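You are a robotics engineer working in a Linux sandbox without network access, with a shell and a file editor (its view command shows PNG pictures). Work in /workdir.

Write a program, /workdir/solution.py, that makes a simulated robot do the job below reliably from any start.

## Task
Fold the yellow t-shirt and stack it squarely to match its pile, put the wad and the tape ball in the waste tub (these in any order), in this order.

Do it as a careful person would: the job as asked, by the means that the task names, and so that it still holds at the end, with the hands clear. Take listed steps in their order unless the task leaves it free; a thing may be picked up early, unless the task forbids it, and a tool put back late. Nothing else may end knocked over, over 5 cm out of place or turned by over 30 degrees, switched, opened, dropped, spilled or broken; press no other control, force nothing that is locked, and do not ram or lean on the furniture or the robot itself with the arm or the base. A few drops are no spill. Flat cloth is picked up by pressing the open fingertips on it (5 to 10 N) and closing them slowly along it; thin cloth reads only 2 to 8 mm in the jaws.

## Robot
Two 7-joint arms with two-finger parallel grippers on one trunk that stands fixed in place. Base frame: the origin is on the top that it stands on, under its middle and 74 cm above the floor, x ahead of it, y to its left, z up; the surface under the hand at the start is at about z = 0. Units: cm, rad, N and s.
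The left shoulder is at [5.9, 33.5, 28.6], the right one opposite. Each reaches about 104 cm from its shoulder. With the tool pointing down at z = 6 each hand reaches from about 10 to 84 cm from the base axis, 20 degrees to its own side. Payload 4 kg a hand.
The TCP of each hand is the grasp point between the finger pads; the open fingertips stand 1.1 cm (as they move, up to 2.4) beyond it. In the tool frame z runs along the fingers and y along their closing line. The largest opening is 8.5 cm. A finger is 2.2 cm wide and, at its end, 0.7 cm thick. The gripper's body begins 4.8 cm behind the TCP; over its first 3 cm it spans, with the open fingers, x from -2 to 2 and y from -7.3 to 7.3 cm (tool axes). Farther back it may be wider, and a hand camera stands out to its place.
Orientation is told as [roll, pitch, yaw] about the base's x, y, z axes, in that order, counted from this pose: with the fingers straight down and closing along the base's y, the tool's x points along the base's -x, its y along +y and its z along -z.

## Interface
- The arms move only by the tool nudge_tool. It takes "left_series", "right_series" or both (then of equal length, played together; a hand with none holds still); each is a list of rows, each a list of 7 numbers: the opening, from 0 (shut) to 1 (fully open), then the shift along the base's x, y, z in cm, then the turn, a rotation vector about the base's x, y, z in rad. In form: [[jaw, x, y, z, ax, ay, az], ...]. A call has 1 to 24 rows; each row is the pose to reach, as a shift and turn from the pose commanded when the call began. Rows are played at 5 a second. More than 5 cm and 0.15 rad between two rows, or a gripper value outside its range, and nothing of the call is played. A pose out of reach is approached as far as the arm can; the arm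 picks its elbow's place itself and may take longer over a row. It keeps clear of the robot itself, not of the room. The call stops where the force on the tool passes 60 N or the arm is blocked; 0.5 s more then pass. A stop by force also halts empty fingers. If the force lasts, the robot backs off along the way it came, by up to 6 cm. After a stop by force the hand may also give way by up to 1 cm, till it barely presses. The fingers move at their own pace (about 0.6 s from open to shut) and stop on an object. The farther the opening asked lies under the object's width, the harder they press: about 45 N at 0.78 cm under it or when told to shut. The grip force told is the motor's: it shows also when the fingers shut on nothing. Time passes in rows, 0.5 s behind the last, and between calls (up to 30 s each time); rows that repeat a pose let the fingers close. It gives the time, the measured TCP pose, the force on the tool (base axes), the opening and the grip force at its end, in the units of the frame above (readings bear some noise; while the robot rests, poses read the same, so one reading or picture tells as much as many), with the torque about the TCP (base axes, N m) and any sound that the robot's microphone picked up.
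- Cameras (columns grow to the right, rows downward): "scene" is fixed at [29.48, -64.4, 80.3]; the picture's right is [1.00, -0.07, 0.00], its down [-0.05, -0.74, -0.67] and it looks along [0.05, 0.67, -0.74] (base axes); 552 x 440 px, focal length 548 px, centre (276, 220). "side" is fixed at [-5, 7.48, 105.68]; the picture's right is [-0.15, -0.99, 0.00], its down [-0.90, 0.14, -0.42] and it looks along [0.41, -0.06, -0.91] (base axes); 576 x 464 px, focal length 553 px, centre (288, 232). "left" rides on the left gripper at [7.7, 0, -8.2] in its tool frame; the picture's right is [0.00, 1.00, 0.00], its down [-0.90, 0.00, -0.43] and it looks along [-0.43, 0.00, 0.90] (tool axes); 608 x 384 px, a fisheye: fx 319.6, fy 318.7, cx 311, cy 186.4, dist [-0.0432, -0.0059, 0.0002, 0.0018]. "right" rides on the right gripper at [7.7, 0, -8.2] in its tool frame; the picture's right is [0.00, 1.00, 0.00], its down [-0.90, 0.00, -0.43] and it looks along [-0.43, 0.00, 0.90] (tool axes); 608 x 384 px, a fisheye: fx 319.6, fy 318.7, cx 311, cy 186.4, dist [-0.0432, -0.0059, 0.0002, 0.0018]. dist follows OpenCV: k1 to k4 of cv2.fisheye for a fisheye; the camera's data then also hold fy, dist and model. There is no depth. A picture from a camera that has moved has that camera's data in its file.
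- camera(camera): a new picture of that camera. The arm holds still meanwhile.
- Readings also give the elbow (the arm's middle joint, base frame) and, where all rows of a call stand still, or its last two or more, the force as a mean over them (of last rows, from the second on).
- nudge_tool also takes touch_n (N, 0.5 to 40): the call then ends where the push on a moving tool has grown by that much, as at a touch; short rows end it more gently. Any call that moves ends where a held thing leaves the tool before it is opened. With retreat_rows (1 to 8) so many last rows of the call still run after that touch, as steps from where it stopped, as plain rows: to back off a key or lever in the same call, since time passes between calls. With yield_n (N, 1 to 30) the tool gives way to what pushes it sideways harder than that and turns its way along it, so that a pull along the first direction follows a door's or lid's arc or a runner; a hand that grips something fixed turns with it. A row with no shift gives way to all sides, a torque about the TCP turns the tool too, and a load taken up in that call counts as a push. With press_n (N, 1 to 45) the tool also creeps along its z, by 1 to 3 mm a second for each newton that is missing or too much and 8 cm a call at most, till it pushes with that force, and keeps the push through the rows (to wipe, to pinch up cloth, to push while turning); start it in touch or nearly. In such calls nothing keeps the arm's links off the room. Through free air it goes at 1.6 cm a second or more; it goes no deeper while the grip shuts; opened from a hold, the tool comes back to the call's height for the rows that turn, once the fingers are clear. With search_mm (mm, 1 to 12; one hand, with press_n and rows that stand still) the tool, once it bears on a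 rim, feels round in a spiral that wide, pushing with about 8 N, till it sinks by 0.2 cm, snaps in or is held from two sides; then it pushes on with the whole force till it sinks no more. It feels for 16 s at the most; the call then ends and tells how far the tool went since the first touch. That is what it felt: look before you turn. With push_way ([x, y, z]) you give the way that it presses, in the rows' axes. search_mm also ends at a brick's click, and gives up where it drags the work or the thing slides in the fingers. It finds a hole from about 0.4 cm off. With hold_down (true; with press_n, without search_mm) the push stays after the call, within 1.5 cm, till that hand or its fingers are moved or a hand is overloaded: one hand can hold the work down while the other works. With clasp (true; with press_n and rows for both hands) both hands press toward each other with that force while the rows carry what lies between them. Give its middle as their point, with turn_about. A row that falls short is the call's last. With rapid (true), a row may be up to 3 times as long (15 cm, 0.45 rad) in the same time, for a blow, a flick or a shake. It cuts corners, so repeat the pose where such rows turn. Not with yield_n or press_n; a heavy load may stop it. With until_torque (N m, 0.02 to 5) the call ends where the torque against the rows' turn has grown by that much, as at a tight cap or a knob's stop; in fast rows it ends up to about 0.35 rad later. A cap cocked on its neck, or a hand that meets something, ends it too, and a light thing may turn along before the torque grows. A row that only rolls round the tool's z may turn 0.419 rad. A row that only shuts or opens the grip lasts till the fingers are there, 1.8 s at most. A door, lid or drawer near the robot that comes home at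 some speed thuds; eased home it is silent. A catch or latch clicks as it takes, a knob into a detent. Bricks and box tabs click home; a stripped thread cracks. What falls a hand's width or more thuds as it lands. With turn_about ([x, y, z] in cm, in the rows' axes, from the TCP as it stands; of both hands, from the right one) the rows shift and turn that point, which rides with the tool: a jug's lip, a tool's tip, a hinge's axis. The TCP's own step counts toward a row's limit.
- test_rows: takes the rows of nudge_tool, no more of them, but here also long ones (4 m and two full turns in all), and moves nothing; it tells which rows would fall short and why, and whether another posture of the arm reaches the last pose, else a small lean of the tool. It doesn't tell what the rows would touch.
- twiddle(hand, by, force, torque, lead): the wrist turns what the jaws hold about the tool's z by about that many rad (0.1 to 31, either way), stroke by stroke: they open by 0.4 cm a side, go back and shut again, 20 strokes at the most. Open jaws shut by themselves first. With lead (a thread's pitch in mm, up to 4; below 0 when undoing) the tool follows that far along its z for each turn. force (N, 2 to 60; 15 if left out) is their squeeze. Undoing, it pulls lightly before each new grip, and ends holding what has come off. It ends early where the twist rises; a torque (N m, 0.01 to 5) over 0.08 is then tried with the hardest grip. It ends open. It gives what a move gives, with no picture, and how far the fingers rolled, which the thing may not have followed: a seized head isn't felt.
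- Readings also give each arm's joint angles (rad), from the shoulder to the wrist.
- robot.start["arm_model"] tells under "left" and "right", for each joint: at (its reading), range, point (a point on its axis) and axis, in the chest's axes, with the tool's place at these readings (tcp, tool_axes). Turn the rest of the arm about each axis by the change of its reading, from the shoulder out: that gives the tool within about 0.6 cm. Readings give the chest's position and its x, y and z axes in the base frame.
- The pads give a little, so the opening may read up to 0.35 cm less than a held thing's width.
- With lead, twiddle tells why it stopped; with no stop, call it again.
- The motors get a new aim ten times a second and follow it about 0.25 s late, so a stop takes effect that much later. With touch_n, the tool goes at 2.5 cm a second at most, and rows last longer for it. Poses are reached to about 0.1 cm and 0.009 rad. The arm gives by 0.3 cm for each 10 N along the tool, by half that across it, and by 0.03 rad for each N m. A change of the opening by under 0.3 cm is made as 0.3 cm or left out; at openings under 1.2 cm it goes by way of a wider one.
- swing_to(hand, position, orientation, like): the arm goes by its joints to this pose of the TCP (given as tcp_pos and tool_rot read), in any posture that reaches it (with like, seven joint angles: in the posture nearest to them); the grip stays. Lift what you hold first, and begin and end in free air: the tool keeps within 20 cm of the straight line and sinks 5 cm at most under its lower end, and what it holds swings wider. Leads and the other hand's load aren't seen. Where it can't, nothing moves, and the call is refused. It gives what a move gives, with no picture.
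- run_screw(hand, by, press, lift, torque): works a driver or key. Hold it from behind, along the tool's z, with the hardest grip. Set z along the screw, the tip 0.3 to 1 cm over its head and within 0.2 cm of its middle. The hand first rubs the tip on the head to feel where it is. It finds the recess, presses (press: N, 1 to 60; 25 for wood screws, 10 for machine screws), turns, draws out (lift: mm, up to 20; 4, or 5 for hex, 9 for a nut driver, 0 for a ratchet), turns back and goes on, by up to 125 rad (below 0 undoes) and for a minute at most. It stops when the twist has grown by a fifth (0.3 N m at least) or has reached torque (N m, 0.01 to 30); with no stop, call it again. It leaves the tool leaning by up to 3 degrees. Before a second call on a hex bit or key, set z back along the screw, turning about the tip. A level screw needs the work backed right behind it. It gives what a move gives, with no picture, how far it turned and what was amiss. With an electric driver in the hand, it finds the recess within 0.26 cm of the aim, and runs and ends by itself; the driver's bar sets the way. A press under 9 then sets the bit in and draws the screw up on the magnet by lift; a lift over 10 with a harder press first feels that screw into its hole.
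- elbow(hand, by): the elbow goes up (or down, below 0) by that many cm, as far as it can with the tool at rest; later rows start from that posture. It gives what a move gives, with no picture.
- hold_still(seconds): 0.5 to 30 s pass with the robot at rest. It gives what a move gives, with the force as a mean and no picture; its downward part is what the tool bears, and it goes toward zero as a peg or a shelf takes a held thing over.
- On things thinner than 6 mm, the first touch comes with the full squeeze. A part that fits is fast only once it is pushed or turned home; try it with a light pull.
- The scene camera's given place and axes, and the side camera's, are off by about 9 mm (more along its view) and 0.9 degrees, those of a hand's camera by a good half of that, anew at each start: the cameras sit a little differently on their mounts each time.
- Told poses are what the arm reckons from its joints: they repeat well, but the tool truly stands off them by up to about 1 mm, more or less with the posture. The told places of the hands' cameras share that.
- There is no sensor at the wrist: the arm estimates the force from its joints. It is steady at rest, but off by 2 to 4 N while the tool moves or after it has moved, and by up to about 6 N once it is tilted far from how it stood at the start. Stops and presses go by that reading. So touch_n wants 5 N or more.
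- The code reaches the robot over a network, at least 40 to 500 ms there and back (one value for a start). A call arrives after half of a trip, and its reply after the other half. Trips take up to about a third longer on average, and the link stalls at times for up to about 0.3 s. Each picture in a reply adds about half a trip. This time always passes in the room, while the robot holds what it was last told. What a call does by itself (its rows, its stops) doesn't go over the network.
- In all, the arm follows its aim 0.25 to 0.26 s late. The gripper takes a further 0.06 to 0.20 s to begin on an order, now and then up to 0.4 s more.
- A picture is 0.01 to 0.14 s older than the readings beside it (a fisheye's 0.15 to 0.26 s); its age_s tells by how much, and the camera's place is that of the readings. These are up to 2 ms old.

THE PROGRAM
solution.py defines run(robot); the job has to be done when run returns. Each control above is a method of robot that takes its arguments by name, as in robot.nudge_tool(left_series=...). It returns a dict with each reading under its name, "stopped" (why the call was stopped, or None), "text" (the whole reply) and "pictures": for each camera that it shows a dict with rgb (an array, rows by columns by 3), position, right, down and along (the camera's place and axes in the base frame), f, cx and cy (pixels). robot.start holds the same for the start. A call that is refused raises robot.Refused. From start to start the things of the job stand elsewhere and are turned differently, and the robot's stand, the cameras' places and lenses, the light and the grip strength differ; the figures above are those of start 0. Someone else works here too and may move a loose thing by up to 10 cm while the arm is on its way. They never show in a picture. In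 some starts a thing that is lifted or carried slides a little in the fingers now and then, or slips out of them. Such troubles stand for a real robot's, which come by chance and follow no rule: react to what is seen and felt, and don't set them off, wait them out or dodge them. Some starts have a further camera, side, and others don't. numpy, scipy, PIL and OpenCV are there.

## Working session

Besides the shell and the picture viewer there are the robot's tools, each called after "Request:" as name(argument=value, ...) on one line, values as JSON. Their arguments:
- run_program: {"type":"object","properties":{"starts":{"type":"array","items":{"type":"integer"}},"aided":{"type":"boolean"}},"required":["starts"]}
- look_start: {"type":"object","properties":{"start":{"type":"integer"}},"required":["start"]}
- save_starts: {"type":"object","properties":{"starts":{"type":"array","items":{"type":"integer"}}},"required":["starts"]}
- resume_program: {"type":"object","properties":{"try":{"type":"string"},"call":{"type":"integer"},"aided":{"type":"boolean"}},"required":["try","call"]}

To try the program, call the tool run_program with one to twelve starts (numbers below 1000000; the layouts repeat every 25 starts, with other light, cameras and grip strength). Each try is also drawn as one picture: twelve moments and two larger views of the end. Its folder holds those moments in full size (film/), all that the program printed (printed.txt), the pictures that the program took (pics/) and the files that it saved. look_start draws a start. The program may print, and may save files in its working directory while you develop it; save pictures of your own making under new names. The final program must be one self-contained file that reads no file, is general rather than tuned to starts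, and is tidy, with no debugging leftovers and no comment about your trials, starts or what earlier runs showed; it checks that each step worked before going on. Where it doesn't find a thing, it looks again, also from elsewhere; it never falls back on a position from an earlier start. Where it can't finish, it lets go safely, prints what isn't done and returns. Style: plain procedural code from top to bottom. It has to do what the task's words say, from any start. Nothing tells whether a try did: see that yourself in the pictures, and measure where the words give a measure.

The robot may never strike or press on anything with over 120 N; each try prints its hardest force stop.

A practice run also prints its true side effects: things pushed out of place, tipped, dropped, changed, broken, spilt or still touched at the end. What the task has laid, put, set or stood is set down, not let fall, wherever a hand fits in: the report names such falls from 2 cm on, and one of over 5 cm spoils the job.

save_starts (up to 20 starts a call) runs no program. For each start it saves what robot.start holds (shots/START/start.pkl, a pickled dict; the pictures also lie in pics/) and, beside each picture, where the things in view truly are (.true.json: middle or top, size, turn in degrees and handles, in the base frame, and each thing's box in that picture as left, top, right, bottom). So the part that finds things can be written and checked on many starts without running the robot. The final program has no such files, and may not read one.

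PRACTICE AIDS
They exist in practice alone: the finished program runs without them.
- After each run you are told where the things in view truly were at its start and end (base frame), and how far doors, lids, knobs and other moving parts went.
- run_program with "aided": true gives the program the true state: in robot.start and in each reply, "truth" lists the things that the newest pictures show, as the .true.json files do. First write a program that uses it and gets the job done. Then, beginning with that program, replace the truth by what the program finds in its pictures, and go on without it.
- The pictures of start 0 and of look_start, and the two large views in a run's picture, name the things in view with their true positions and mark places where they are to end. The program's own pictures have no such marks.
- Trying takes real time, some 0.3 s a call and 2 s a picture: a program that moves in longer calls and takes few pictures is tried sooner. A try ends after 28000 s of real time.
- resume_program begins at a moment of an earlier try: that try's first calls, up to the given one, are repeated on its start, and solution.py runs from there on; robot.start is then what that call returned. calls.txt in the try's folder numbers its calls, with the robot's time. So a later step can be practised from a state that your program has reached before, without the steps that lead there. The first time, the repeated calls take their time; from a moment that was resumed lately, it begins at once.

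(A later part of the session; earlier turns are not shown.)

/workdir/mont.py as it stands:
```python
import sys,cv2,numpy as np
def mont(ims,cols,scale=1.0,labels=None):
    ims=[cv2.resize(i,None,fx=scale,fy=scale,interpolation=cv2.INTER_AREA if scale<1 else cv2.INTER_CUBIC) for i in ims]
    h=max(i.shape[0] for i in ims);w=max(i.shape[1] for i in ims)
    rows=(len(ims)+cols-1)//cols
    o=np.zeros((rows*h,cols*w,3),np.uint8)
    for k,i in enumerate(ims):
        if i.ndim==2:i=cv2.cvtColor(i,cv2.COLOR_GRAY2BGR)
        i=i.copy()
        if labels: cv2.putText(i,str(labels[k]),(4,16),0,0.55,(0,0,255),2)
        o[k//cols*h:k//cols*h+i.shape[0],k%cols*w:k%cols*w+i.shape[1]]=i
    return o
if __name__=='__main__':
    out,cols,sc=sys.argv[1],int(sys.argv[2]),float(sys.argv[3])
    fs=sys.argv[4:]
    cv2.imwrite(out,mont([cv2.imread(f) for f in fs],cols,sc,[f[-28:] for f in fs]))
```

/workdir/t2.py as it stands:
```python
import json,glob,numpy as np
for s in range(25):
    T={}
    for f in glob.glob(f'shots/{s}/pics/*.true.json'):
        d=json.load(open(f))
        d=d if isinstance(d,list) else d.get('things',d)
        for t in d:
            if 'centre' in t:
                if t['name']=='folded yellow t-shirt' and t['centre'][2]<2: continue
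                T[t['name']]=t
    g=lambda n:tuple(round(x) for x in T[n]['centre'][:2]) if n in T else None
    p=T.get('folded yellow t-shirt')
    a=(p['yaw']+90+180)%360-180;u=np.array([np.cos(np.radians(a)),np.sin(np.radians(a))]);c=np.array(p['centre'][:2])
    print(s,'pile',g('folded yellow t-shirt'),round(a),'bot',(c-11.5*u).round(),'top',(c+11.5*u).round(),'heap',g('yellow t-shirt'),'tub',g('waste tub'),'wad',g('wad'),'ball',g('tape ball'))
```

```bash
cd /workdir && cat p2.py p3.py
```

```text
# ---------------------------------------------------------------------------- seeing

def past_fingers(right, down, jaw):
    """Whether pixels, counted from a hand picture's centre, see past the gripper."""
    between = (abs(right) < 84 - 0.1 * down) & (jaw > 8)
    fingers = (down > 42 - 1.5 * (8.5 - jaw)) & (abs(right) < 115 + 0.9 * down) & ~between
    return (np.hypot(right, down) < 295) & (abs(down) < 180) & ~fingers


def make_view(hand, picture):
    """A picture with the bench's colour taken as white, and a mask of where the robot is not."""
    rgb = np.float32(picture["rgb"])
    view = {"hand": hand, "place": np.array(picture["position"], float), "lens": picture,
            "axes": np.array([picture["right"], picture["down"], picture["along"]], float)}
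    rows, columns = np.indices(rgb.shape[:2])
    right, down = columns - picture["cx"], rows - picture["cy"]
    angle = np.hypot(right, down) / picture["f"] + 1e-6
    rays = np.dstack([right, down, angle * picture["f"] / np.tan(angle + 0.05 * angle ** 3)])
    rays = rays / norm(rays)[..., None] @ view["axes"]
    clear = angle < 0.96
    for arm in HANDS:
        for ball in arm_balls(arm, state["pose"][arm], read(arm, "elbow"))[12 * (arm == hand):]:
            toward = ball[:3] - view["place"]
            clear &= rays @ toward < np.sqrt(max(toward @ toward - (ball[3] + 1) ** 2, 0))
    pale = rgb[clear & (rgb.min(2) > 0.7 * rgb.max(2))]
    white = np.median(pale[pale.sum(1) >= np.median(pale.sum(1))], 0)
    colour = rgb / white
    gripper = ~past_fingers(right, down, state["pose"][hand][6])
    gripper &= (colour.max(2) < 0.55) & (np.ptp(colour, 2) < 0.1)
    return {**view, "colour": colour, "clear": np.uint8(clear & ~grow(gripper, 0.5))}


def take_view(hand):
    return make_view(hand, state["robot"].camera(camera=hand)["pictures"][hand])


def camera_pose(view, errors=None):
    """The camera's place and axes, with the error of its mount taken out."""
    error = (errors or state["mount"])[view["hand"]]
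    return view["place"] + error[:3] @ view["axes"], rotation(error[3:]).T @ view["axes"]


def project(view, points):
    place, axes = camera_pose(view)
    lens, local = view["lens"], (points - place) @ axes.T
    off_axis = np.maximum(norm(local[..., :2]), 1e-9)
    angle = np.arctan2(off_axis, local[..., 2])
    scale = angle * np.polyval([*lens["dist"][::-1], 1], angle ** 2) / off_axis
    pixels = local[..., :2] * scale[..., None] * [lens["f"], lens["fy"]] + [lens["cx"], lens["cy"]]
    return np.float32(pixels - 0.5)


def flatten(view, z):
    """The view on the bench's grid at height z, and where it shows that grid."""
    pixels = project(view, at_height(GRID, z))
    return (cv2.remap(view["colour"], pixels, None, cv2.INTER_LINEAR, borderMode=cv2.BORDER_REPLICATE),
            cv2.remap(view["clear"], pixels, None, cv2.INTER_NEAREST) > 0)


def calibrate(views):
    """The errors of the cameras' mounts that make the rays to common features meet."""
    sift = cv2.SIFT_create(1500, contrastThreshold=0.012, enable_precise_upscale=True)
    features = []
    for view in views:
        colour, seen = flatten(view, 4)
        grey = np.uint8(np.clip(180 * colour.mean(2), 0, 255))
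        keys, marks = sift.detectAndCompute(grey, np.uint8(shrink(seen, 1.6)))
        if len(keys) > 1:
            points = at_height(CORNER + np.array([key.pt for key in keys]) / PER_CM, 4)
            place, axes = camera_pose(view)
            rays = (points - place) @ axes.T
            features.append((view, points, rays / norm(rays)[:, None], marks))
    pairs = []
    for one, two in itertools.combinations(features, 2):
        matches = [(best.queryIdx, best.trainIdx)
                   for best, second in cv2.BFMatcher().knnMatch(one[3], two[3], k=2)
                   if best.distance < 0.7 * second.distance
                   and norm(one[1][best.queryIdx] - two[1][best.trainIdx]) < 5]
        if matches and norm(one[0]["place"] - two[0]["place"]) > 4:
            first, second = np.transpose(matches)
            pairs.append((one[0], one[2][first], two[0], two[2][second]))

    def errors(x):
        return dict(zip(HANDS, x.reshape(2, 6) * [0.3, 0.3, 0.4, 0.006, 0.006, 0.006]))

    def residuals(x, tolerance):
        misses = [x]
        for view_a, rays_a, view_b, rays_b in pairs:
            (from_a, axes_a), (from_b, axes_b) = (camera_pose(v, errors(x)) for v in (view_a, view_b))
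            a, b = rays_a @ axes_a, rays_b @ axes_b
            across_a, across_b = np.cross(from_b - from_a, a), np.cross(from_b - from_a, b)
            miss = (across_a * b).sum(1) / np.hypot(norm(across_a), norm(across_b)) / tolerance
            misses.append(np.sign(miss) * np.sqrt(2 * np.log1p(miss ** 2)))
        return np.concatenate(misses)

    x = np.zeros(12)
    for tolerance in (0.01, 0.003, 0.0015):
        x = least_squares(residuals, x, args=(tolerance,)).x
    state["mount"] = errors(x)


def disc(radius):
    return cv2.getStructuringElement(cv2.MORPH_ELLIPSE, (2 * round(radius * PER_CM) + 1,) * 2)


def grow(mask, radius):
    return cv2.dilate(np.uint8(mask), disc(radius)) > 0


def shrink(mask, radius):
    return cv2.erode(np.uint8(mask), disc(radius)) > 0


def filled(outline):
    cells = np.int32(np.round((outline - CORNER) * PER_CM))
    return cv2.fillPoly(np.zeros(GRID.shape[:2], np.uint8), [cells], 1) > 0


def sample(layer, points):
    cells = np.moveaxis((points - CORNER)[..., ::-1] * PER_CM, -1, 0)
    return ndimage.map_coordinates(np.float32(layer), cells, order=1, mode="nearest")


def area(outline):
    return cv2.contourArea(np.float32(outline))


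def centre(outline):
    moments = cv2.moments(np.float32(outline))
    return np.array([moments["m10"], moments["m01"]]) / moments["m00"]


def outlines(mask, least):
    """Anticlockwise outlines of the mask's parts that are over `least` cm2, largest first."""
    found = cv2.findContours(np.uint8(mask), cv2.RETR_EXTERNAL, cv2.CHAIN_APPROX_NONE)[0]
    found = [CORNER + cells[::-1, 0] / PER_CM for cells in found]
    return sorted((outline for outline in found if area(outline) > least), key=area, reverse=True)


def is_yellow(colour):
    red, green, blue = np.moveaxis(colour, -1, 0)
    return grow(shrink((blue < 0.6 * green) & (green > 0.68 * red) & (green < red), 0.2), 0.2)


def is_brown(colour):
    red, green, blue = np.moveaxis(colour, -1, 0)
    return (blue < 0.55 * red) & (green < 0.7 * red) & (red > 0.2)


def is_grey(colour):
    return colour.min(-1) > 0.8 * colour.max(-1)


def is_bench(colour):
    return is_grey(colour) & (colour.mean(-1) > 0.5)


def blue_patches(colour, outline):
    """Outlines of the blue part of the print, which is on the front of a shirt."""
    return outlines(filled(outline) & (colour[..., 2] > 1.25 * colour[..., 0]), 12)


def square_corners(outline, leg):
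    """The outline's right-angled corners with straight legs: (flaw, place, way along each leg)."""
    closed = np.vstack([outline, outline[:1]])
    along = np.r_[0, np.cumsum(norm(np.diff(closed, axis=0)))]
    points = np.column_stack([np.interp(np.arange(0, along[-1], 0.1), along, c) for c in closed.T])
    points = ndimage.gaussian_filter1d(points, 1.5, axis=0, mode="wrap")
    ahead, behind = (np.roll(points, shift, 0) - points for shift in (-20, 20))
    angle = (heading(behind.T) - heading(ahead.T)) % (2 * np.pi)
    sharpest = angle == ndimage.minimum_filter1d(angle, 30, mode="wrap")
    corners = []
    for i in np.flatnonzero(sharpest & (angle < 2.4)):
        legs = [points.take(i + sign * np.arange(3 + leg, 10 * leg, dtype=int), 0, mode="wrap")
                for sign in (1, -1)]
        fits = [np.linalg.svd(part - part.mean(0), full_matrices=False) for part in legs]
        ways = np.array([fit.Vh[0] * np.sign(fit.Vh[0] @ (part[-1] - part[0]))
                         for fit, part in zip(fits, legs)])
        if abs(ways[0] @ ways[1]) < 0.6:
            back = np.linalg.solve(ways.T * [1, -1], legs[0].mean(0) - legs[1].mean(0))[0]
            place = legs[0].mean(0) - back * ways[0]
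            crooked = sum(fit.S[1] / fit.S[0] for fit in fits)
            blunt = norm(points - place).min() / leg
            corners.append((abs(ways[0] @ ways[1]) + 2 * crooked + blunt, place, ways))
    return corners


def blur(layer, width):
    return cv2.GaussianBlur(np.float32(layer), (0, 0), width * PER_CM)


def merged(views, heights, measure):
    """Per cell, the views' median of a measure's least value over the heights; nan where unseen."""
    layers = []
    for view in views:
        flats = [flatten(view, z) for z in heights]
        layers.append(np.min([np.where(seen, measure(colour), np.nan) for colour, seen in flats], 0))
    return np.ma.median(np.ma.masked_invalid(layers), 0).filled(np.nan)


# ---------------------------------------------------------------------------- looking

def hidden_share(q, points):
    """The share of the points that the camera of a hand in this pose would not show."""
    x, y, z = ((at_height(points, 1) - q[:3]) @ tool_axes(q) - CAMERA).T
    down, along = -0.9 * x - 0.43 * z, -0.43 * x + 0.9 * z
    scale = 315 * np.arctan2(np.hypot(y, down), along) / np.hypot(y, down)
    return 1 - past_fingers(y * scale, down * scale, q[6]).mean()


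def look_at(points, height, attempt=0, hands=HANDS, jaw=8.5):
    """A view of the points from above; every further attempt looks from somewhere else."""
    middle = (points.min(0) + points.max(0)) / 2
    over, height = middle + 4 * min(attempt, 2) * unit(2.4 * attempt), height + 4 * attempt
    choices = []
    for hand in hands:
        rest = {OTHER[hand]: out_of_the_way(OTHER[hand], middle)}
        for turn, back in itertools.product(np.linspace(-2.4, 2.4, 7), (0, 0.22)):
            yaw = easy_yaw(hand, over) + turn
            q = pose(over + back * height * unit(yaw), height, yaw, -(0.2 + back) * unit(yaw), jaw)
            q[:3] -= tool_axes(q) @ CAMERA
            eased, cost = ease({hand: q}, others=rest)
            slant = norm((q[:3] + tool_axes(eased[hand]) @ CAMERA)[:2] - over) / height
            cost += 20 * hidden_share(eased[hand], points) + 8 * slant ** 2 + 0.2 * abs(turn)
            cost += 0.1 * max(25 - cdist(arm_balls(OTHER[hand], rest[OTHER[hand]])[:15, :2], points).min(), 0)
            choices.append((cost, hand, {**eased, **rest}))
    _, hand, goals = cheapest(choices)
    travel(goals)
    return take_view(hand)


def ring(middle, radius):
    return middle + radius * unit(np.linspace(0, 2 * np.pi, 16, endpoint=False)).T


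def fit_tub(views, about):
    """The frame of the dark grey box of the tub's size that is headed about so, or None."""
    dark = merged(views, (0, TUB_HEIGHT), lambda colour: 1 - colour.max(2))
    tinted = merged(views, (3,), lambda colour: blur(np.ptp(colour, 2) / (colour.max(2) + 0.05), 0.3))
    likely = (blur((dark > 0.3) & (tinted < 0.25), 4) > 0.45) & (norm(GRID) > 20)
    places = GRID[::2, ::2][likely[::2, ::2], None]
    dark = blur(np.nan_to_num(dark, nan=0.5), 0.15)
    inside, outside = (np.concatenate(np.linspace(corners, np.roll(corners, 1, 0), 14)[1:-1])
                       for corners in (box(np.zeros(3), TUB_SIZE + more) for more in (-0.9, 0.9)))
    fits = [(-0.09, None)]
    for turned in (about + np.linspace(-0.6, 0.6, 31))[:, None] * UP if len(places) else []:
        steps = sample(dark, on_bench(turned, inside) + places) - sample(dark, on_bench(turned, outside) + places)
        # The side that is in the wall's shadow counts little.
        contrast = np.sort(np.minimum(steps, 0.3).reshape(len(places), -1, 4).mean(1)) @ [0.1, 0.3, 0.3, 0.3]
        fits.append((-contrast.max(), turned + np.r_[places[contrast.argmax(), 0], 0]))
    return cheapest(fits)[1]


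def fit_litter(name, views, allowed):
    """The place of the white creased wad or of the brown ball within the allowed cells, or None."""
    score = 0
    for view in views:
        colour, seen = flatten(view, 1.8)
        if name == "wad":
            grey = blur(colour.mean(2), 0.15)
            plain = ~grow(shrink(~is_bench(colour), 0.5), 1.7)
            sign = np.minimum(abs(grey - blur(grey, 0.5)) / 0.03, 1) * plain
        else:
            sign = is_brown(colour)
        spot = blur(sign, 1.2) - 1.5 * blur(sign, 4)
        score = score + spot * ((spot > 0.08) & shrink(seen, 2) & allowed)
    if score.max() < 0.15:
        return None
    peak = GRID[np.unravel_index(score.argmax(), score.shape)]
    return GRID[(norm(GRID - peak) < 4) & (score > 0.4 * score.max())].mean(0)


def inside_walls(margin):
    return (GRID @ state["walls"][:, :2].T < state["walls"][:, 2] - margin).all(2)


def fit_parcels(views):
    """Heading and distance of the row of parcels: the line along which colour sets in most sharply."""
    cells, rises = GRID[merged(views, (0,), is_grey) < 0.5], []
    for angle in np.radians(np.arange(-70, 70, 0.5)):
        counts, distances = np.histogram(cells @ unit(angle), 280, (30, 100))
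        rise = ndimage.gaussian_filter1d(np.float32(counts), 3, order=1)
        rises.append((rise.max(), angle, distances[rise.argmax()]))
    return max(rises)[1:]


def map_room(views, ahead, depth):
    """Set the arms' limits, and how far each cell is from the nearest thing beside the shirt."""
    forward, left, tub, heap = unit(ahead), unit(ahead + QUARTER), state["tub"], state["shirt"]
    state["parcels"] = np.array([[*forward, depth]])
    state["walls"] = np.array([[*left, tub[:2] @ left + TUB_SIZE[1] / 2 + 3], [*forward, depth + 11],
                               [*-left, max(49, 36 - centre(heap) @ left)]])
    bare = shrink(grow((merged(views, (0,), is_bench) >= 0.5) | grow(filled(heap), 3), 0.6), 0.6)
    feet = norm(GRID[:, :, None] - [shoulder("left")[:2], shoulder("right")[:2], [0, 0]]).min(2)
    bare = (bare | (feet < 9)) & (feet > 5.5) & inside_walls([0, 11, 0])
    parts = ndimage.label(shrink(grow(bare, 2.8), 4) & inside_walls([2, 12, 2]) & (feet > 12))[0]
    state["bench"] = (parts == np.bincount(parts[parts > 0]).argmax()) & ~filled(box(tub, TUB_SIZE + 2))
    for name in LITTER:
        state[name] = fit_litter(name, views, state["bench"])
        if state[name] is not None:
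            bare &= norm(GRID - state[name]) > LITTER_RADIUS
    inward, outward = (ndimage.distance_transform_edt(mask) for mask in (bare, ~bare))
    state["room"] = (inward - outward) / PER_CM


def take_stock(views):
    """Find the tub, the pile and the crumpled shirt in the views; tells whether all are there."""
    calibrate(views)
    ahead, depth = fit_parcels(views)
    tub = fit_tub(views, ahead)
    yellow = outlines(shrink(grow(merged(views, (2,), is_yellow) >= 0.5, 0.8), 0.8), 150)[:2]
    if tub is None or len(yellow) < 2:
        return False
    heap, pile = sorted(yellow, key=lambda outline: area(outline) / rectangle(outline, 0)[1].prod())
    state.update(tub=tub, shirt=heap, pile=rectangle(pile, ahead))
    state["size"] = np.sort(state["pile"][1])[::-1]
    map_room(views, ahead, depth)
    return True


def survey():
    """Look over the bench with both hands, from more places if something is missing."""
    views = [make_view(hand, state["robot"].start["pictures"][hand]) for hand in HANDS]
    start = dict(state["pose"])
    middle = (start["left"][1] + start["right"][1]) / 2
    for ahead, aside, turn in ((42, 15, 1.5), (43, 19, 0), (32, 25, -0.5), (52, 15, 0.5), (27, 14, 0)):
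        goals = {}
        for hand, q in start.items():
            xy = np.array([ahead, middle + SIDE[hand] * aside])
            yaw = easy_yaw(hand, xy) + turn * np.sign(q[3] - easy_yaw(hand, q[:2]))
            goals[hand] = pose(xy, 40, yaw, -0.25 * unit(yaw), 8.5)
        travel(goals)
        views += [take_view(hand) for hand in HANDS]
        if len(views) > 4 and take_stock(views):
            return
    require(False, "the shirt, its pile or the tub is not to be seen")


def see_cloth(expected, z, without=None):
    """Colours and outline of the yellow cloth near where it is expected, seen whole from above."""
    for attempt in range(5):
        reach = norm(expected - centre(expected)).max()
        margin = centre(expected) + (1 + 3 / reach) * (expected - centre(expected))
        colour, seen = flatten(look_at(margin, np.clip(30 + reach, 42, 56), attempt), z)
        cloth = shrink(grow(is_yellow(colour), 0.4), 0.4)
        found = outlines(cloth if without is None else cloth & ~grow(filled(without), 1.5), 100)
        if found:
            expected = min(found, key=lambda outline: norm(centre(outline) - centre(margin)))
            if sample(shrink(seen, 0.5), expected).mean() > 0.995 - 0.02 * attempt:
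                return colour, expected
    return require(False, "the cloth is not to be seen")


def see_shirt(z=0.3):
    colour, state["shirt"] = see_cloth(state["shirt"], z, without=box(*state["pile"]))
    return colour, state["shirt"]


def see_pile():
    """The pile's frame, headed for its collar (away from the print), and its size."""
    colour, outline = see_cloth(box(*state["pile"]), PILE_HEIGHT - 1)
    patches = blue_patches(colour, outline)
    require(patches, "the pile's print is not to be seen")
    state["pile"] = rectangle(outline, heading(centre(outline) - centre(patches[0])))
    return state["pile"]


def see_tub(jaw=8.5):
    """The tub's frame and the view that shows it."""
    for attempt in range(4):
        view = look_at(box(state["tub"], TUB_SIZE + 6), 36, attempt, ["left"], jaw)
        tub = fit_tub([view], state["tub"][2])
        if tub is not None and norm(tub[:2] - state["tub"][:2]) < 15:
            state["tub"] = tub
            return tub, view
    return require(False, "the tub is not to be seen")


def see_litter(name):
    """Look where the thing was last seen, then all over the bench."""
    places = [] if state[name] is None else [state[name]] * 2
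    places += list(on_bench(state["tub"], [[12, -12], [12, -38], [-10, -12], [0, -60]]))
    for attempt, place in enumerate(places):
        view = look_at(ring(place, 12), 38, min(attempt, 1))
        state[name] = fit_litter(name, [view], state["bench"] & (norm(GRID - place) < 25))
        if state[name] is not None:
            return state[name]
    return require(False, f"the {name} is not to be seen")
```

```bash
cd /workdir && cat wrapdev.py mk.py ed.py sm.sh cm.py rv.py fk.sh; ls
```

```text
import sys,os,time,pickle,traceback,builtins
import numpy as np,cv2
np.set_printoptions(suppress=True,precision=1,linewidth=250)
def go(M,robot,body=None,resume=None,limit=3):
    S=M.state;t0=time.time();N={'call':0 if resume is None else resume[1],'pic':0}
    def log(*a):
        with open('log.txt','a') as f: builtins.print(*a,file=f)
    def short(x):
        if isinstance(x,np.ndarray): return np.array2string(x,precision=2) if x.size<9 else f'<{x.shape}>'
        if isinstance(x,(tuple,list)): return '('+', '.join(map(short,x))+')' if len(x)<5 else f'<{len(x)}>'
        if isinstance(x,dict): return '{'+','.join(map(str,x))[:12]+'}'
        if isinstance(x,float): return f'{x:.2f}'
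        return str(x)
    class R:
        start=robot.start;Refused=robot.Refused
        def __getattr__(s,name):
            def f(**k):
                try: r=getattr(robot,name)(**k)
                except robot.Refused as e: log('   ! refused',name,str(e)[:200]);raise
                N['call']+=1
                if r.get('truth'): N['truth']=r['truth']
                if name!='camera':
                    log(f"    #{N['call']} {name[:5]} {len(k.get('left_series') or k.get('right_series') or [])} t={r['time_s']:.0f}",*[f"| {np.array(r[h+'_tcp_pos'])} F{np.array(r[h+'_contact_force']).round()} w{r[h+'_width']} e{np.array(r[h+'_elbow']).round()} j7 {r[h+'_joint angles'][6]:.1f}" for h in M.HANDS if h+'_series' in k or k.get('hand')==h])
                    for l in r['text'].split('\n'):
                        if not(l.startswith(('left_','right_','chest','time_s','hardest','stops so')) or 'joints allow' in l or not l.strip()): log('   !',l[:240])
                    if r['stopped']: log('   ! STOP',r['stopped'])
                return r
            return f
    def traced(name):
        g=getattr(M,name)
        def f(*a,**k):
            if name in SAVE: pickle.dump(({k:v for k,v in S.items() if k!='robot'},a,dict(robot.start,pictures=None) if resume is None else N['start']),open(f"st_{N['call']:03d}_{name}.pk",'wb'));log(f"> {name} at #{N['call']}")
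            r=g(*a,**k)
            log(f"{name}{short(a)[:60]} -> {short(r)} #{N['call']} wall={time.time()-t0:.0f}",*([[float(M.read(h,'width')) for h in a[0]]] if name in('pinch','scoop') else []))
            if name in('carry','pinch','scoop','fold_side','fold_hem_up') and (r is None or r is False or r is np.False_):
                N['fails']=N.get('fails',0)+(1 if name in('pinch','scoop') else 2)
                if N['fails']>=limit: raise KeyError('dev abort')
            return r
        setattr(M,name,f)
    SAVE=('spread_shirt','fold_side','fold_hem_up','turn_onto_pile','covers_pile','put_in_tub')
    for n in SAVE+('take_stock','best_place','find_hem','lies_flat','pinch','scoop','carry','see_pile','see_tub','see_litter','pick_up','lies_in_tub','shake_out','lay_by_hem')+tuple(getattr(M,'_T',())):
        if hasattr(M,n): traced(n)
    tv=M.make_view
    def make_view(hand,p):
        v=tv(hand,p);N['pic']+=1
        pickle.dump({**p,'rgb':cv2.imencode('.png',p['rgb'])[1],'hand':hand,'pose':dict(S['pose']),'mount':S['mount'],'truth':N.pop('truth',None),'read':{k:x for k,x in S['reading'].items() if k not in('pictures','truth','text','arm_model')}},open(f"v{N['call']:03d}{hand[0]}.pk",'wb'))
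        return v
    M.make_view=make_view
    sc=M.see_cloth
    def see_cloth(*a,**k):
        col,out=sc(*a,**k);c=M.centre(out);im=np.uint8(np.clip(col*190,0,255))
        cv2.polylines(im,[np.int32(np.round((M.box(*S['pile'])-M.CORNER)*M.PER_CM))],True,(255,0,0))
        im=cv2.getRectSubPix(im,(360,360),tuple(map(float,((c-M.CORNER)*M.PER_CM).round())))
        cv2.imwrite(f"c{N['call']:03d}.png",im.transpose(1,0,2)[::-1,::-1,::-1])
        f,s=M.rectangle(out,0);log(f"  cloth #{N['call']} rect {f[:2]} {np.degrees(f[2]):.0f} {s} area {M.area(out):.0f}")
        return col,out
    M.see_cloth=see_cloth
    r=R()
    try:
        if resume is None: (body or M.run)(r)
        else:
            import glob
            st,args,N['start']=pickle.load(open(sorted(glob.glob(f'/workdir/runs/{resume[0]}/st_{resume[1]:03d}_*.pk'))[0],'rb'))
            R.start=N['start'];S.update(st,robot=r,reading=robot.start);body(*args)
    except Exception: log(traceback.format_exc());builtins.print(traceback.format_exc()[-60:])
    log('END wall',round(time.time()-t0))
"""mk.py [python expression for go's further arguments]: writes a dev solution.py"""
import sys,time,shutil,os
import dv
os.makedirs('/workdir/ver',exist_ok=True);n='m'+time.strftime('%d%H%M%S');shutil.copy('/workdir/main.py',f'/workdir/ver/{n}.py')
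open('/workdir/solution.py','w').write(f'''import sys
sys.path[:0]=['/workdir','/workdir/ver']
import wrapdev, {n} as M
def run(robot):
    wrapdev.go(M,robot,{sys.argv[1] if len(sys.argv)>1 else ''})
''')
import glob
def rep(a,b,n=1):
    hit=[f for f in sorted(glob.glob('/workdir/p[0-9].py')) if a in open(f).read()]
    assert len(hit)==1 or (n==0 and hit),(a,hit)
    for f in hit:
        s=open(f).read();assert n==0 or s.count(a)==n,(a,s.count(a));open(f,'w').write(s.replace(a,b))
def fn(src):
    """replace whole top-level functions by name"""
    import re
    for part in re.split(r'\n\n\n(?=def )',src.strip('\n')):
        name=re.match(r'def (\w+)',part)[1]
        for f in sorted(glob.glob('/workdir/p[0-9].py')):
            s=open(f).read();m=re.search(r'^def '+name+r'\(.*?(?=\n\n\n|\n*\Z)',s,re.S|re.M)
            if m: open(f,'w').write(s[:m.start()]+part+s[m.end():]);last=(f,part);break
        else:
            s=open(last[0]).read();open(last[0],'w').write(s.replace(last[1],last[1]+'\n\n\n'+part));last=(last[0],part)
def rm(name):
    import re
    for f in sorted(glob.glob('/workdir/p[0-9].py')):
        s=open(f).read();m=re.search(r'\n\n\ndef '+name+r'\(.*?(?=\n\n\n|\n*\Z)',s,re.S)
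        if m: open(f,'w').write(s[:m.start()]+s[m.end():]);return
    assert 0,name
for d in runs/$1_start${2:-*}; do echo "== $d"; grep -v '^    #\|^>\|^find_hem\|^shake_out\|^lay_by\|^take_stock\|^see_tub\|^see_litter\|^put_in_tub\|^see_pile\|STOP\|^carry.*True\|^pick_up.*True\|^lies_in_tub.*True\|^  File\|^    \|^Traceb\|^  cloth\|can: row 1$' $d/log.txt | sed 's/^\([a-z_]*\)(.* -> /\1 /; s/ wall=[0-9]*//; s/out of reach, approached as far as the arm can/OOR/; s/  */ /g' | cut -c1-120 | tr '\n' ';'; echo; done
import sys,glob,cv2,numpy as np
from mont import mont
rows=[];sc=float(sys.argv[2]) if len(sys.argv)>2 else .45
for d in sorted(glob.glob(f'runs/{sys.argv[1]}_start*'),key=lambda d:int(d.split('start')[1])):
    if len(sys.argv)>3 and d.split('start')[1] not in sys.argv[3:]: continue
    fs=sorted(glob.glob(d+'/c[0-9]*.png'));n=int(1900/360/sc)
    if fs: rows.append(mont([cv2.imread(f) for f in fs],n,sc,[d.split('start')[1]+' '+f[-7:-4] for f in fs]))
cv2.imwrite('v/a.png',np.vstack(rows))
from dv import *
def load(f):
    c=pickle.load(open(f,'rb'));c['rgb']=cv2.imdecode(c['rgb'],1)
    state.update(reading=c['read'],pose=c['pose'],mount=c['mount'],chest=np.array([0,0,28.58]))
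    state.setdefault('shoulder',{'left':np.array([6,33,28.58]),'right':np.array([6,-33,28.58])})
    v=make_view(c['hand'],c);v['truth']=c['truth'];return v
def st(run,name,k=0):
    s,a,start=pickle.load(open(sorted(glob.glob(f'runs/{run}/st_*_{name}.pk'))[k],'rb'));state.update(s);return a
def cloth(run,n,z=.3,near=None,pile=False):
    v=load(glob.glob(f'runs/{run}/v{n:03d}?.pk')[0]);col,seen=flatten(v,z);m=shrink(grow(is_yellow(col),.4),.4)
    if not pile: m&=~grow(filled(box(*state['pile'])),1.5)
    o=outlines(m,100);return col,(o[0] if near is None else min(o,key=lambda o:norm(centre(o)-near))),v
def cs(run): return [int(f[-7:-4]) for f in sorted(glob.glob(f'runs/{run}/c[0-9]*.png'))]
def shirt_truth(v): return [t for t in v['truth'] or [] if t['name']=='yellow t-shirt']
export OMP_NUM_THREADS=1 OPENBLAS_NUM_THREADS=1
python -c 'import dv'; export NOBUILD=1; echo "$@" | tr ' ' '\n' | xargs -P2 -I{} sh -c 'python fake.py {} > /tmp/fk{}.txt 2>&1'; for n in "$@"; do grep -v cpu /tmp/fk$n.txt | sed "s/'//g; s/array//g"; done
__pycache__
bak
cal.py
cm.py
dv.py
e1.py
e2.py
e3.py
e4.py
e5.py
e6.py
e7.py
ed.py
exp_fold.py
exp_stack.py
fake.py
fk.sh
ikfit.py
lg.sh
lib.py
main.py
mk.py
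mont.py
ov.py
ov2.py
p1.py
p2.py
p3.py
p4.py
pics
runs
rv.py
shots
sm.sh
solution.py
start0
t1.py
t10.py
t11.py
t12.py
t13.py
t14.py
t15.py
t16.py
t2.py
t3.py
t4.py
t5.py
t6.py
t7.py
t8.py
t9.py
tr.py
v
ver
wrapdev.py
x1.py
x2.py
```

```bash
cd /workdir && bash sm.sh 024; python cm.py 024 0.5 13 16 0; python t2.py; ls runs/024_start13 runs/024_start13/film
```

```text
== runs/024_start0
best_place [ 10.58 -31.1 0.3 ] #12;pinch True #17 [0.24, 0.4];lies_flat False #26;best_place [14.19 0.27 -0.71] #26;pinch True #32 [0.28, 0.36];lies_flat True #42;spread_shirt [13.62 0.16 -0.7 ] #42;pinch True #47 [0.48, 0.24];fold_side True #54;pinch True #59 [0.2, 0.28];fold_side True #66;pinch True #71 [0.44, 0.24];fold_hem_up [23.51 -9.03 -0.67] #77;scoop<5> -> True #88 [0.84, 0.72];turn_onto_pile True #92;covers_pile True #96; ! stopped in row 2 (left hand): the force on the tool changed by as much as was asked; the commanded pose now lies on t; ! stopped in row 2 (left hand): the force on the tool changed by as much as was asked; the commanded pose now lies on t;END wall 1045;
== runs/024_start1
best_place [14.05 2.9 -0.01] #11;pinch True #16 [0.53, 0.46];lies_flat False #25;best_place [11.32 0.36 0.26] #25;pinch True #30 [0.61, 0.34];lies_flat True #39;spread_shirt [11.83 -0.61 0.27] #39;pinch True #44 [0.57, 0.49];fold_side True #51;pinch True #57 [0.3, 0.34];fold_side True #64;pinch True #69 [0.72, 0.23];fold_hem_up [24.67 2.46 0.26] #75;scoop<5> -> True #86 [0.8, 0.8]; ! right hand OOR: row 3 (row 3: the arm would meet the robot's body; short by 1.4 cm and 0.087 rad);turn_onto_pile True #94;covers_pile True #99; ! stopped in row 2 (left hand): the force on the tool changed by as much as was asked; the commanded pose now lies on t;END wall 1045;
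== runs/024_start11
best_place [14.07 -6.56 0.04] #11;pinch True #16 [0.23, 0.32];lies_flat False #25;best_place [11.65 -1.07 -0.27] #25;pinch True #31 [0.49, 0.65];lies_flat True #40;spread_shirt [11.45 -1.96 -0.25] #40;pinch True #46 [0.52, 0.32];fold_side True #53;pinch True #58 [0.52, 0.23];fold_side True #66;pinch True #71 [0.49, 0.29];fold_hem_up [23.74 -5.95 -0.24] #77;scoop<5> -> True #88 [0.72, 0.68];turn_onto_pile True #92;covers_pile True #96;END wall 1015;
== runs/024_start13
best_place [33. 22. -1.92] #12;pinch True #17 [0.36, 0.48];lies_flat False #27;best_place [35.57 14.67 -2.12] #27;pinch True #33 [0.6, 0.53];lies_flat True #43;spread_shirt [34.55 15.28 -2.11] #43;pinch True #48 [0.48, 0.4];fold_side True #55;pinch True #61 [0.72, 0.48];fold_side True #68; ! left hand OOR: row 7 (row 7: the arm would meet the other arm; short by 0.3 cm and 0.035 rad);pinch True #74 [0.16, 0.32];fold_hem_up [27.41 2.95 -2.15] #81;scoop<5> -> True #94 [0.84, 0.68];turn_onto_pile True #98;covers_pile True #102;END wall 1132;
== runs/024_start16
best_place [ 9.84 -32.95 0.26] #12;pinch True #17 [0.36, 0.48];lies_flat False #26;best_place [14. -1. -0.87] #26;pinch True #31 [0.56, 0.24];lies_flat True #40;spread_shirt [14.3 -0.52 -0.88] #40;pinch True #45 [0.56, 0.24];fold_side True #52; ! refused swing_to it found no way there; nothing moved; ! refused swing_to it found no way there; nothing moved; ! refused swing_to it found no way there; nothing moved; ! refused swing_to it found no way there; nothing moved; ! refused swing_to it found no way there; nothing moved; ! refused swing_to it found no way there; nothing moved;RuntimeError: a hand cannot get to its place;;END wall 573;
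== runs/024_start8
best_place [ 13.34 -26.95 0.26] #12;pinch True #17 [0.62, 0.47];lies_flat False #26;best_place [ 13.49 -22.28 0.29] #26;pinch True #31 [0.39, 0.51];lies_flat False #42;best_place [ 13.49 -22.28 0.29] #42;pinch True #48 [0.39, 0.74];lies_flat False #59;best_place [ 13.49 -22.28 0.29] #59;pinch True #65 [0.39, 0.39];lies_flat False #76;best_place [ 13.49 -22.28 0.29] #76;pinch True #82 [0.39, 0.59];lies_flat False #93;best_place [ 13.49 -22.28 0.29] #93;pinch True #98 [0.39, 0.55];lies_flat False #109;best_place [ 13.49 -22.28 0.29] #109;pinch True #114 [0.59, 0.62];lies_flat False #125;best_place [ 13.49 -22.28 0.29] #125;pinch True #131 [0.51, 0.39];RuntimeError: the shirt does not come to lie flat;;END wall 1536;
0 pile (26, 18) -2 bot [14. 19.] top [37. 18.] heap (31, -28) tub (33, 43) wad (48, 5) ball (47, 31)
1 pile (20, 52) 9 bot [ 8. 50.] top [31. 53.] heap (35, 2) tub (38, 73) wad (57, 34) ball (63, 46)
2 pile (29, 32) 23 bot [18. 27.] top [39. 36.] heap (40, -19) tub (38, 53) wad (54, 27) ball (49, 40)
3 pile (27, 19) 30 bot [17. 13.] top [37. 25.] heap (44, -29) tub (38, 43) wad (48, 14) ball (53, 30)
4 pile (28, 37) 26 bot [18. 32.] top [39. 42.] heap (43, -10) tub (38, 63) wad (61, 28) ball (56, 42)
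5 pile (24, 14) 18 bot [13. 11.] top [35. 18.] heap (33, -30) tub (38, 43) wad (43, 11) ball (56, 11)
6 pile (28, 43) -5 bot [16. 44.] top [39. 42.] heap (41, 1) tub (38, 73) wad (54, 67) ball (48, 35)
7 pile (27, 20) 0 bot [16. 20.] top [39. 20.] heap (32, -30) tub (38, 43) wad (58, 24) ball (48, 13)
8 pile (21, 12) -15 bot [10. 15.] top [33.  9.] heap (39, -34) tub (38, 38) wad (47, 10) ball (60, 19)
9 pile (22, 14) -16 bot [11. 17.] top [33. 10.] heap (34, -28) tub (38, 43) wad (46, 30) ball (45, 21)
10 pile (28, 17) 23 bot [17. 13.] top [38. 21.] heap (44, -25) tub (38, 48) wad (46, 18) ball (50, 26)
11 pile (26, 26) 5 bot [14. 25.] top [37. 27.] heap (39, -19) tub (38, 53) wad (57, 39) ball (47, 23)
12 pile (33, 33) -21 bot [23. 37.] top [44. 29.] heap (10, -14) tub (57, 39) wad (45, 11) ball (56, 22)
13 pile (31, 33) -48 bot [23. 42.] top [39. 25.] heap (9, -12) tub (57, 39) wad (42, 15) ball (49, 1)
14 pile (22, 15) 4 bot [10. 14.] top [33. 16.] heap (42, -28) tub (38, 43) wad (48, 13) ball (58, 19)
15 pile (22, 12) 18 bot [11.  8.] top [33. 15.] heap (34, -29) tub (38, 43) wad (51, 19) ball (54, 8)
16 pile (28, 17) -23 bot [17. 21.] top [38. 12.] heap (34, -34) tub (33, 38) wad (52, 2) ball (55, 21)
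17 pile (21, 52) 6 bot [10. 51.] top [33. 53.] heap (39, 2) tub (38, 73) wad (53, 42) ball (49, 54)
18 pile (31, 34) -28 bot [20. 40.] top [41. 29.] heap (9, -13) tub (57, 39) wad (48, 20) ball (58, 10)
19 pile (30, 19) -18 bot [19. 23.] top [41. 16.] heap (42, -28) tub (38, 43) wad (58, 23) ball (49, 23)
20 pile (26, 16) 10 bot [14. 14.] top [37. 18.] heap (30, -24) tub (33, 48) wad (48, 18) ball (40, 33)
21 pile (27, 18) -21 bot [16. 23.] top [38. 14.] heap (45, -29) tub (38, 43) wad (46, 10) ball (56, 11)
22 pile (29, 33) 7 bot [17. 32.] top [40. 34.] heap (34, -19) tub (38, 53) wad (56, 22) ball (60, 34)
23 pile (26, 18) 8 bot [15. 17.] top [38. 20.] heap (42, -28) tub (38, 43) wad (49, 28) ball (53, 18)
24 pile (28, 20) -23 bot [17. 25.] top [38. 16.] heap (43, -29) tub (38, 43) wad (48, 4) ball (53, 27)
runs/024_start13:
c012.png
c027.png
c043.png
c055.png
c068.png
c081.png
c085.png
c088.png
c102.png
calls.txt
film
film.png
log.txt
pics
printed.txt
solution.py
st_009_spread_shirt.pk
st_043_fold_side.pk
st_055_fold_side.pk
st_068_fold_hem_up.pk
st_081_turn_onto_pile.pk
st_098_covers_pile.pk
st_102_put_in_tub.pk
st_123_put_in_tub.pk
v000l.pk
v000r.pk
v004l.pk
v005r.pk
v008l.pk
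v009r.pk
v012r.pk
v027l.pk
v043r.pk
v055r.pk
v068r.pk
v081r.pk
v085l.pk
v088r.pk
v102l.pk
v106r.pk
v110l.pk
v116l.pk
v123l.pk
v126r.pk
v129l.pk
v135l.pk
v142l.pk

runs/024_start13/film:
00_0s.png
01_22s.png
02_77s.png
03_99s.png
04_119s.png
05_174s.png
06_219s.png
07_272s.png
08_327s.png
09_392s.png
10_465s.png
11_540s.png
```

View /workdir/v/a.png

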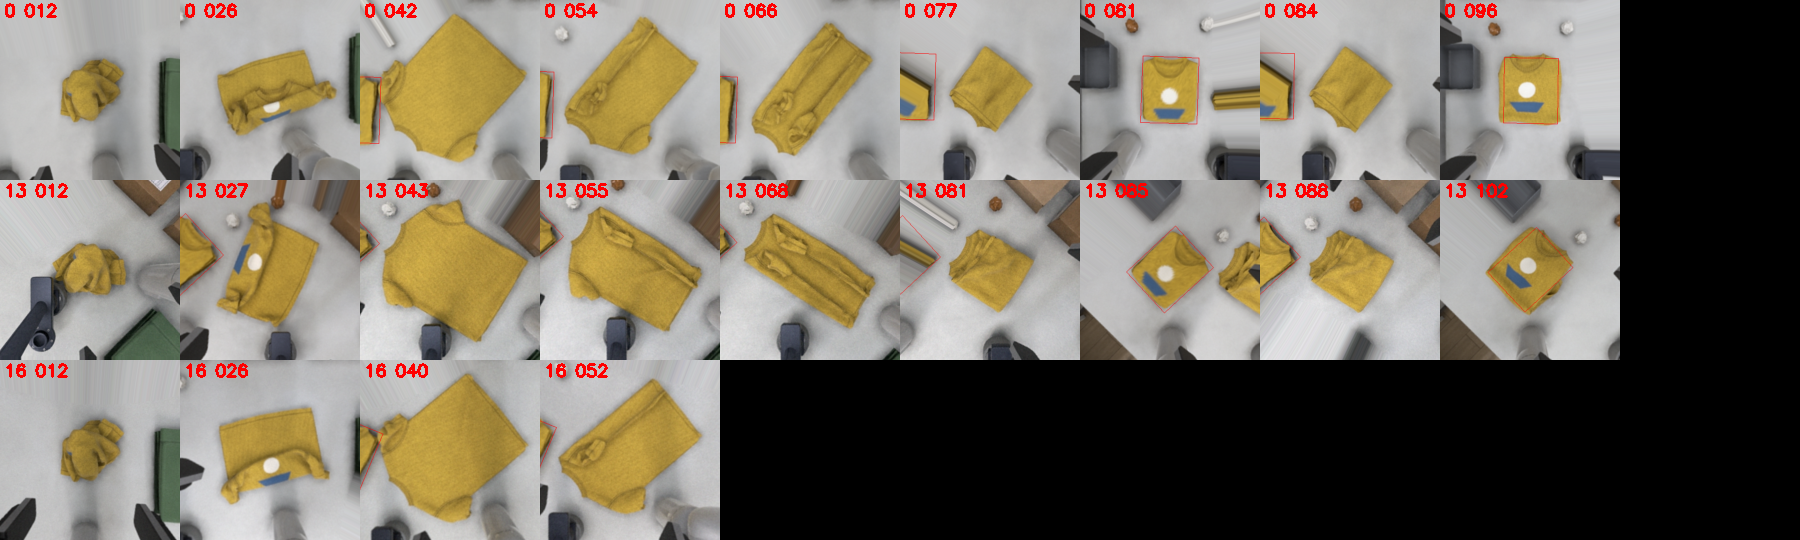

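```bash
cd /workdir && python mont.py v/a.png 4 1.3 runs/024_start13/c068.png runs/024_start13/c081.png runs/024_start13/c102.png runs/024_start0/c066.png runs/024_start0/c077.png runs/024_start1/c075.png runs/024_start11/c077.png runs/024_start11/c096.png; sed -n '/> fold_hem_up/,/> turn_onto/p' runs/024_start13/log.txt; tail -32 runs/024_start16/log.txt | head -16
```

```text
> fold_hem_up at #68
    #69 swing 0 t=319 | [ 41.  -18.2  20.4] F[2. 1. 1.] w8.47 e[ 17. -29.  69.] j7 -1.9
    #70 swing 0 t=327 | [  4.7 -19.2  16.3] F[2. 0. 1.] w8.47 e[  7. -34.  71.] j7 0.5
    #71 swing 0 t=331 | [ 17.4 -27.2  16.3] F[-1.  1. -0.] w3.04 e[16. -0. 52.] j7 -0.7
    #72 nudge 1 t=333 | [ 17.5 -27.2  16.3] F[-0.  1. -0.] w3.04 e[16. -0. 52.] j7 -0.7 | [  4.7 -19.2  16.3] F[2. 0. 1.] w2.95 e[  7. -34.  71.] j7 0.5
    #73 nudge 7 t=339 | [ 17.1 -26.9   3.4] F[-0.  0. -1.] w3.04 e[12. -1. 52.] j7 -0.9 | [  4.3 -18.9   3.2] F[ 1. -1.  2.] w2.95 e[ -7. -11.  62.] j7 0.1
   ! left hand out of reach, approached as far as the arm can: row 7 (row 7: the arm would meet the other arm; short by 0.3 cm and 0.035 rad)
    #74 nudge 6 t=343 | [ 17.3 -26.9   2.8] F[1. 1. 7.] w0.16 e[12. -1. 52.] j7 -0.9 | [  4.3 -18.9   3. ] F[ 1. -1.  6.] w0.32 e[ -7. -11.  62.] j7 0.0
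pinch({left,right}) -> True #74 wall=776 [0.16, 0.32]
    #75 nudge 22 t=348 | [37.1  4.5  5.5] F[ 0. -1. -0.] w0.16 e[27. 15. 60.] j7 -0.1 | [24.6 12.5  5.6] F[ 1. -0.  0.] w0.32 e[14. -5. 59.] j7 1.1
    #76 nudge 4 t=350 | [37.2  4.6 15.9] F[-0. -0. -1.] w2.95 e[23. 20. 65.] j7 -0.1 | [24.7 12.3 16. ] F[ 1. -1.  0.] w3.0 e[ 14. -12.  64.] j7 1.2
carry({left,right}) -> True #76 wall=810
    #77 swing 0 t=352 | [41.  18.2 20.4] F[-1. -0. -1.] w2.95 e[17. 29. 69.] j7 0.0
    #78 swing 0 t=357 | [19.  68.7 20.4] F[ 0. -1. -1.] w2.95 e[10. 44. 69.] j7 0.0
    #79 swing 0 t=361 | [24.9 -1.3 35. ] F[2. 1. 0.] w3.0 e[  6. -33.  71.] j7 -0.0
    #80 nudge 1 t=363 | [19.  68.7 20.4] F[ 0. -1. -1.] w2.95 e[10. 44. 69.] j7 0.0 | [24.9 -1.3 35. ] F[2. 1. 0.] w8.52 e[  6. -33.  71.] j7 -0.0
  cloth #81 rect [27.4  3. ] -33 [20.8 23.5] area 441
fold_hem_up([34.55 15.28 -2.11]) -> [27.41  2.95 -2.15] #81 wall=823
> turn_onto_pile at #81
Traceback (most recent call last):
  File "/workdir/wrapdev.py", line 60, in go
    if resume is None: (body or M.run)(r)
                       ~~~~~~~~~~~~~~~^^^
  File "/workdir/ver/m24043451.py", line 1193, in run
    fold_and_stack()
    ~~~~~~~~~~~~~~^^
  File "/workdir/ver/m24043451.py", line 1121, in fold_and_stack
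    packet = fold_hem_up(frame) if fold_side(frame, 1) and fold_side(frame, -1) else None
                                                           ~~~~~~~~~^^^^^^^^^^^
  File "/workdir/wrapdev.py", line 33, in f
    r=g(*a,**k)
  File "/workdir/ver/m24043451.py", line 1064, in fold_side
    if pinch(ways):
       ~~~~~^^^^^^
  File "/workdir/wrapdev.py", line 33, in f
```

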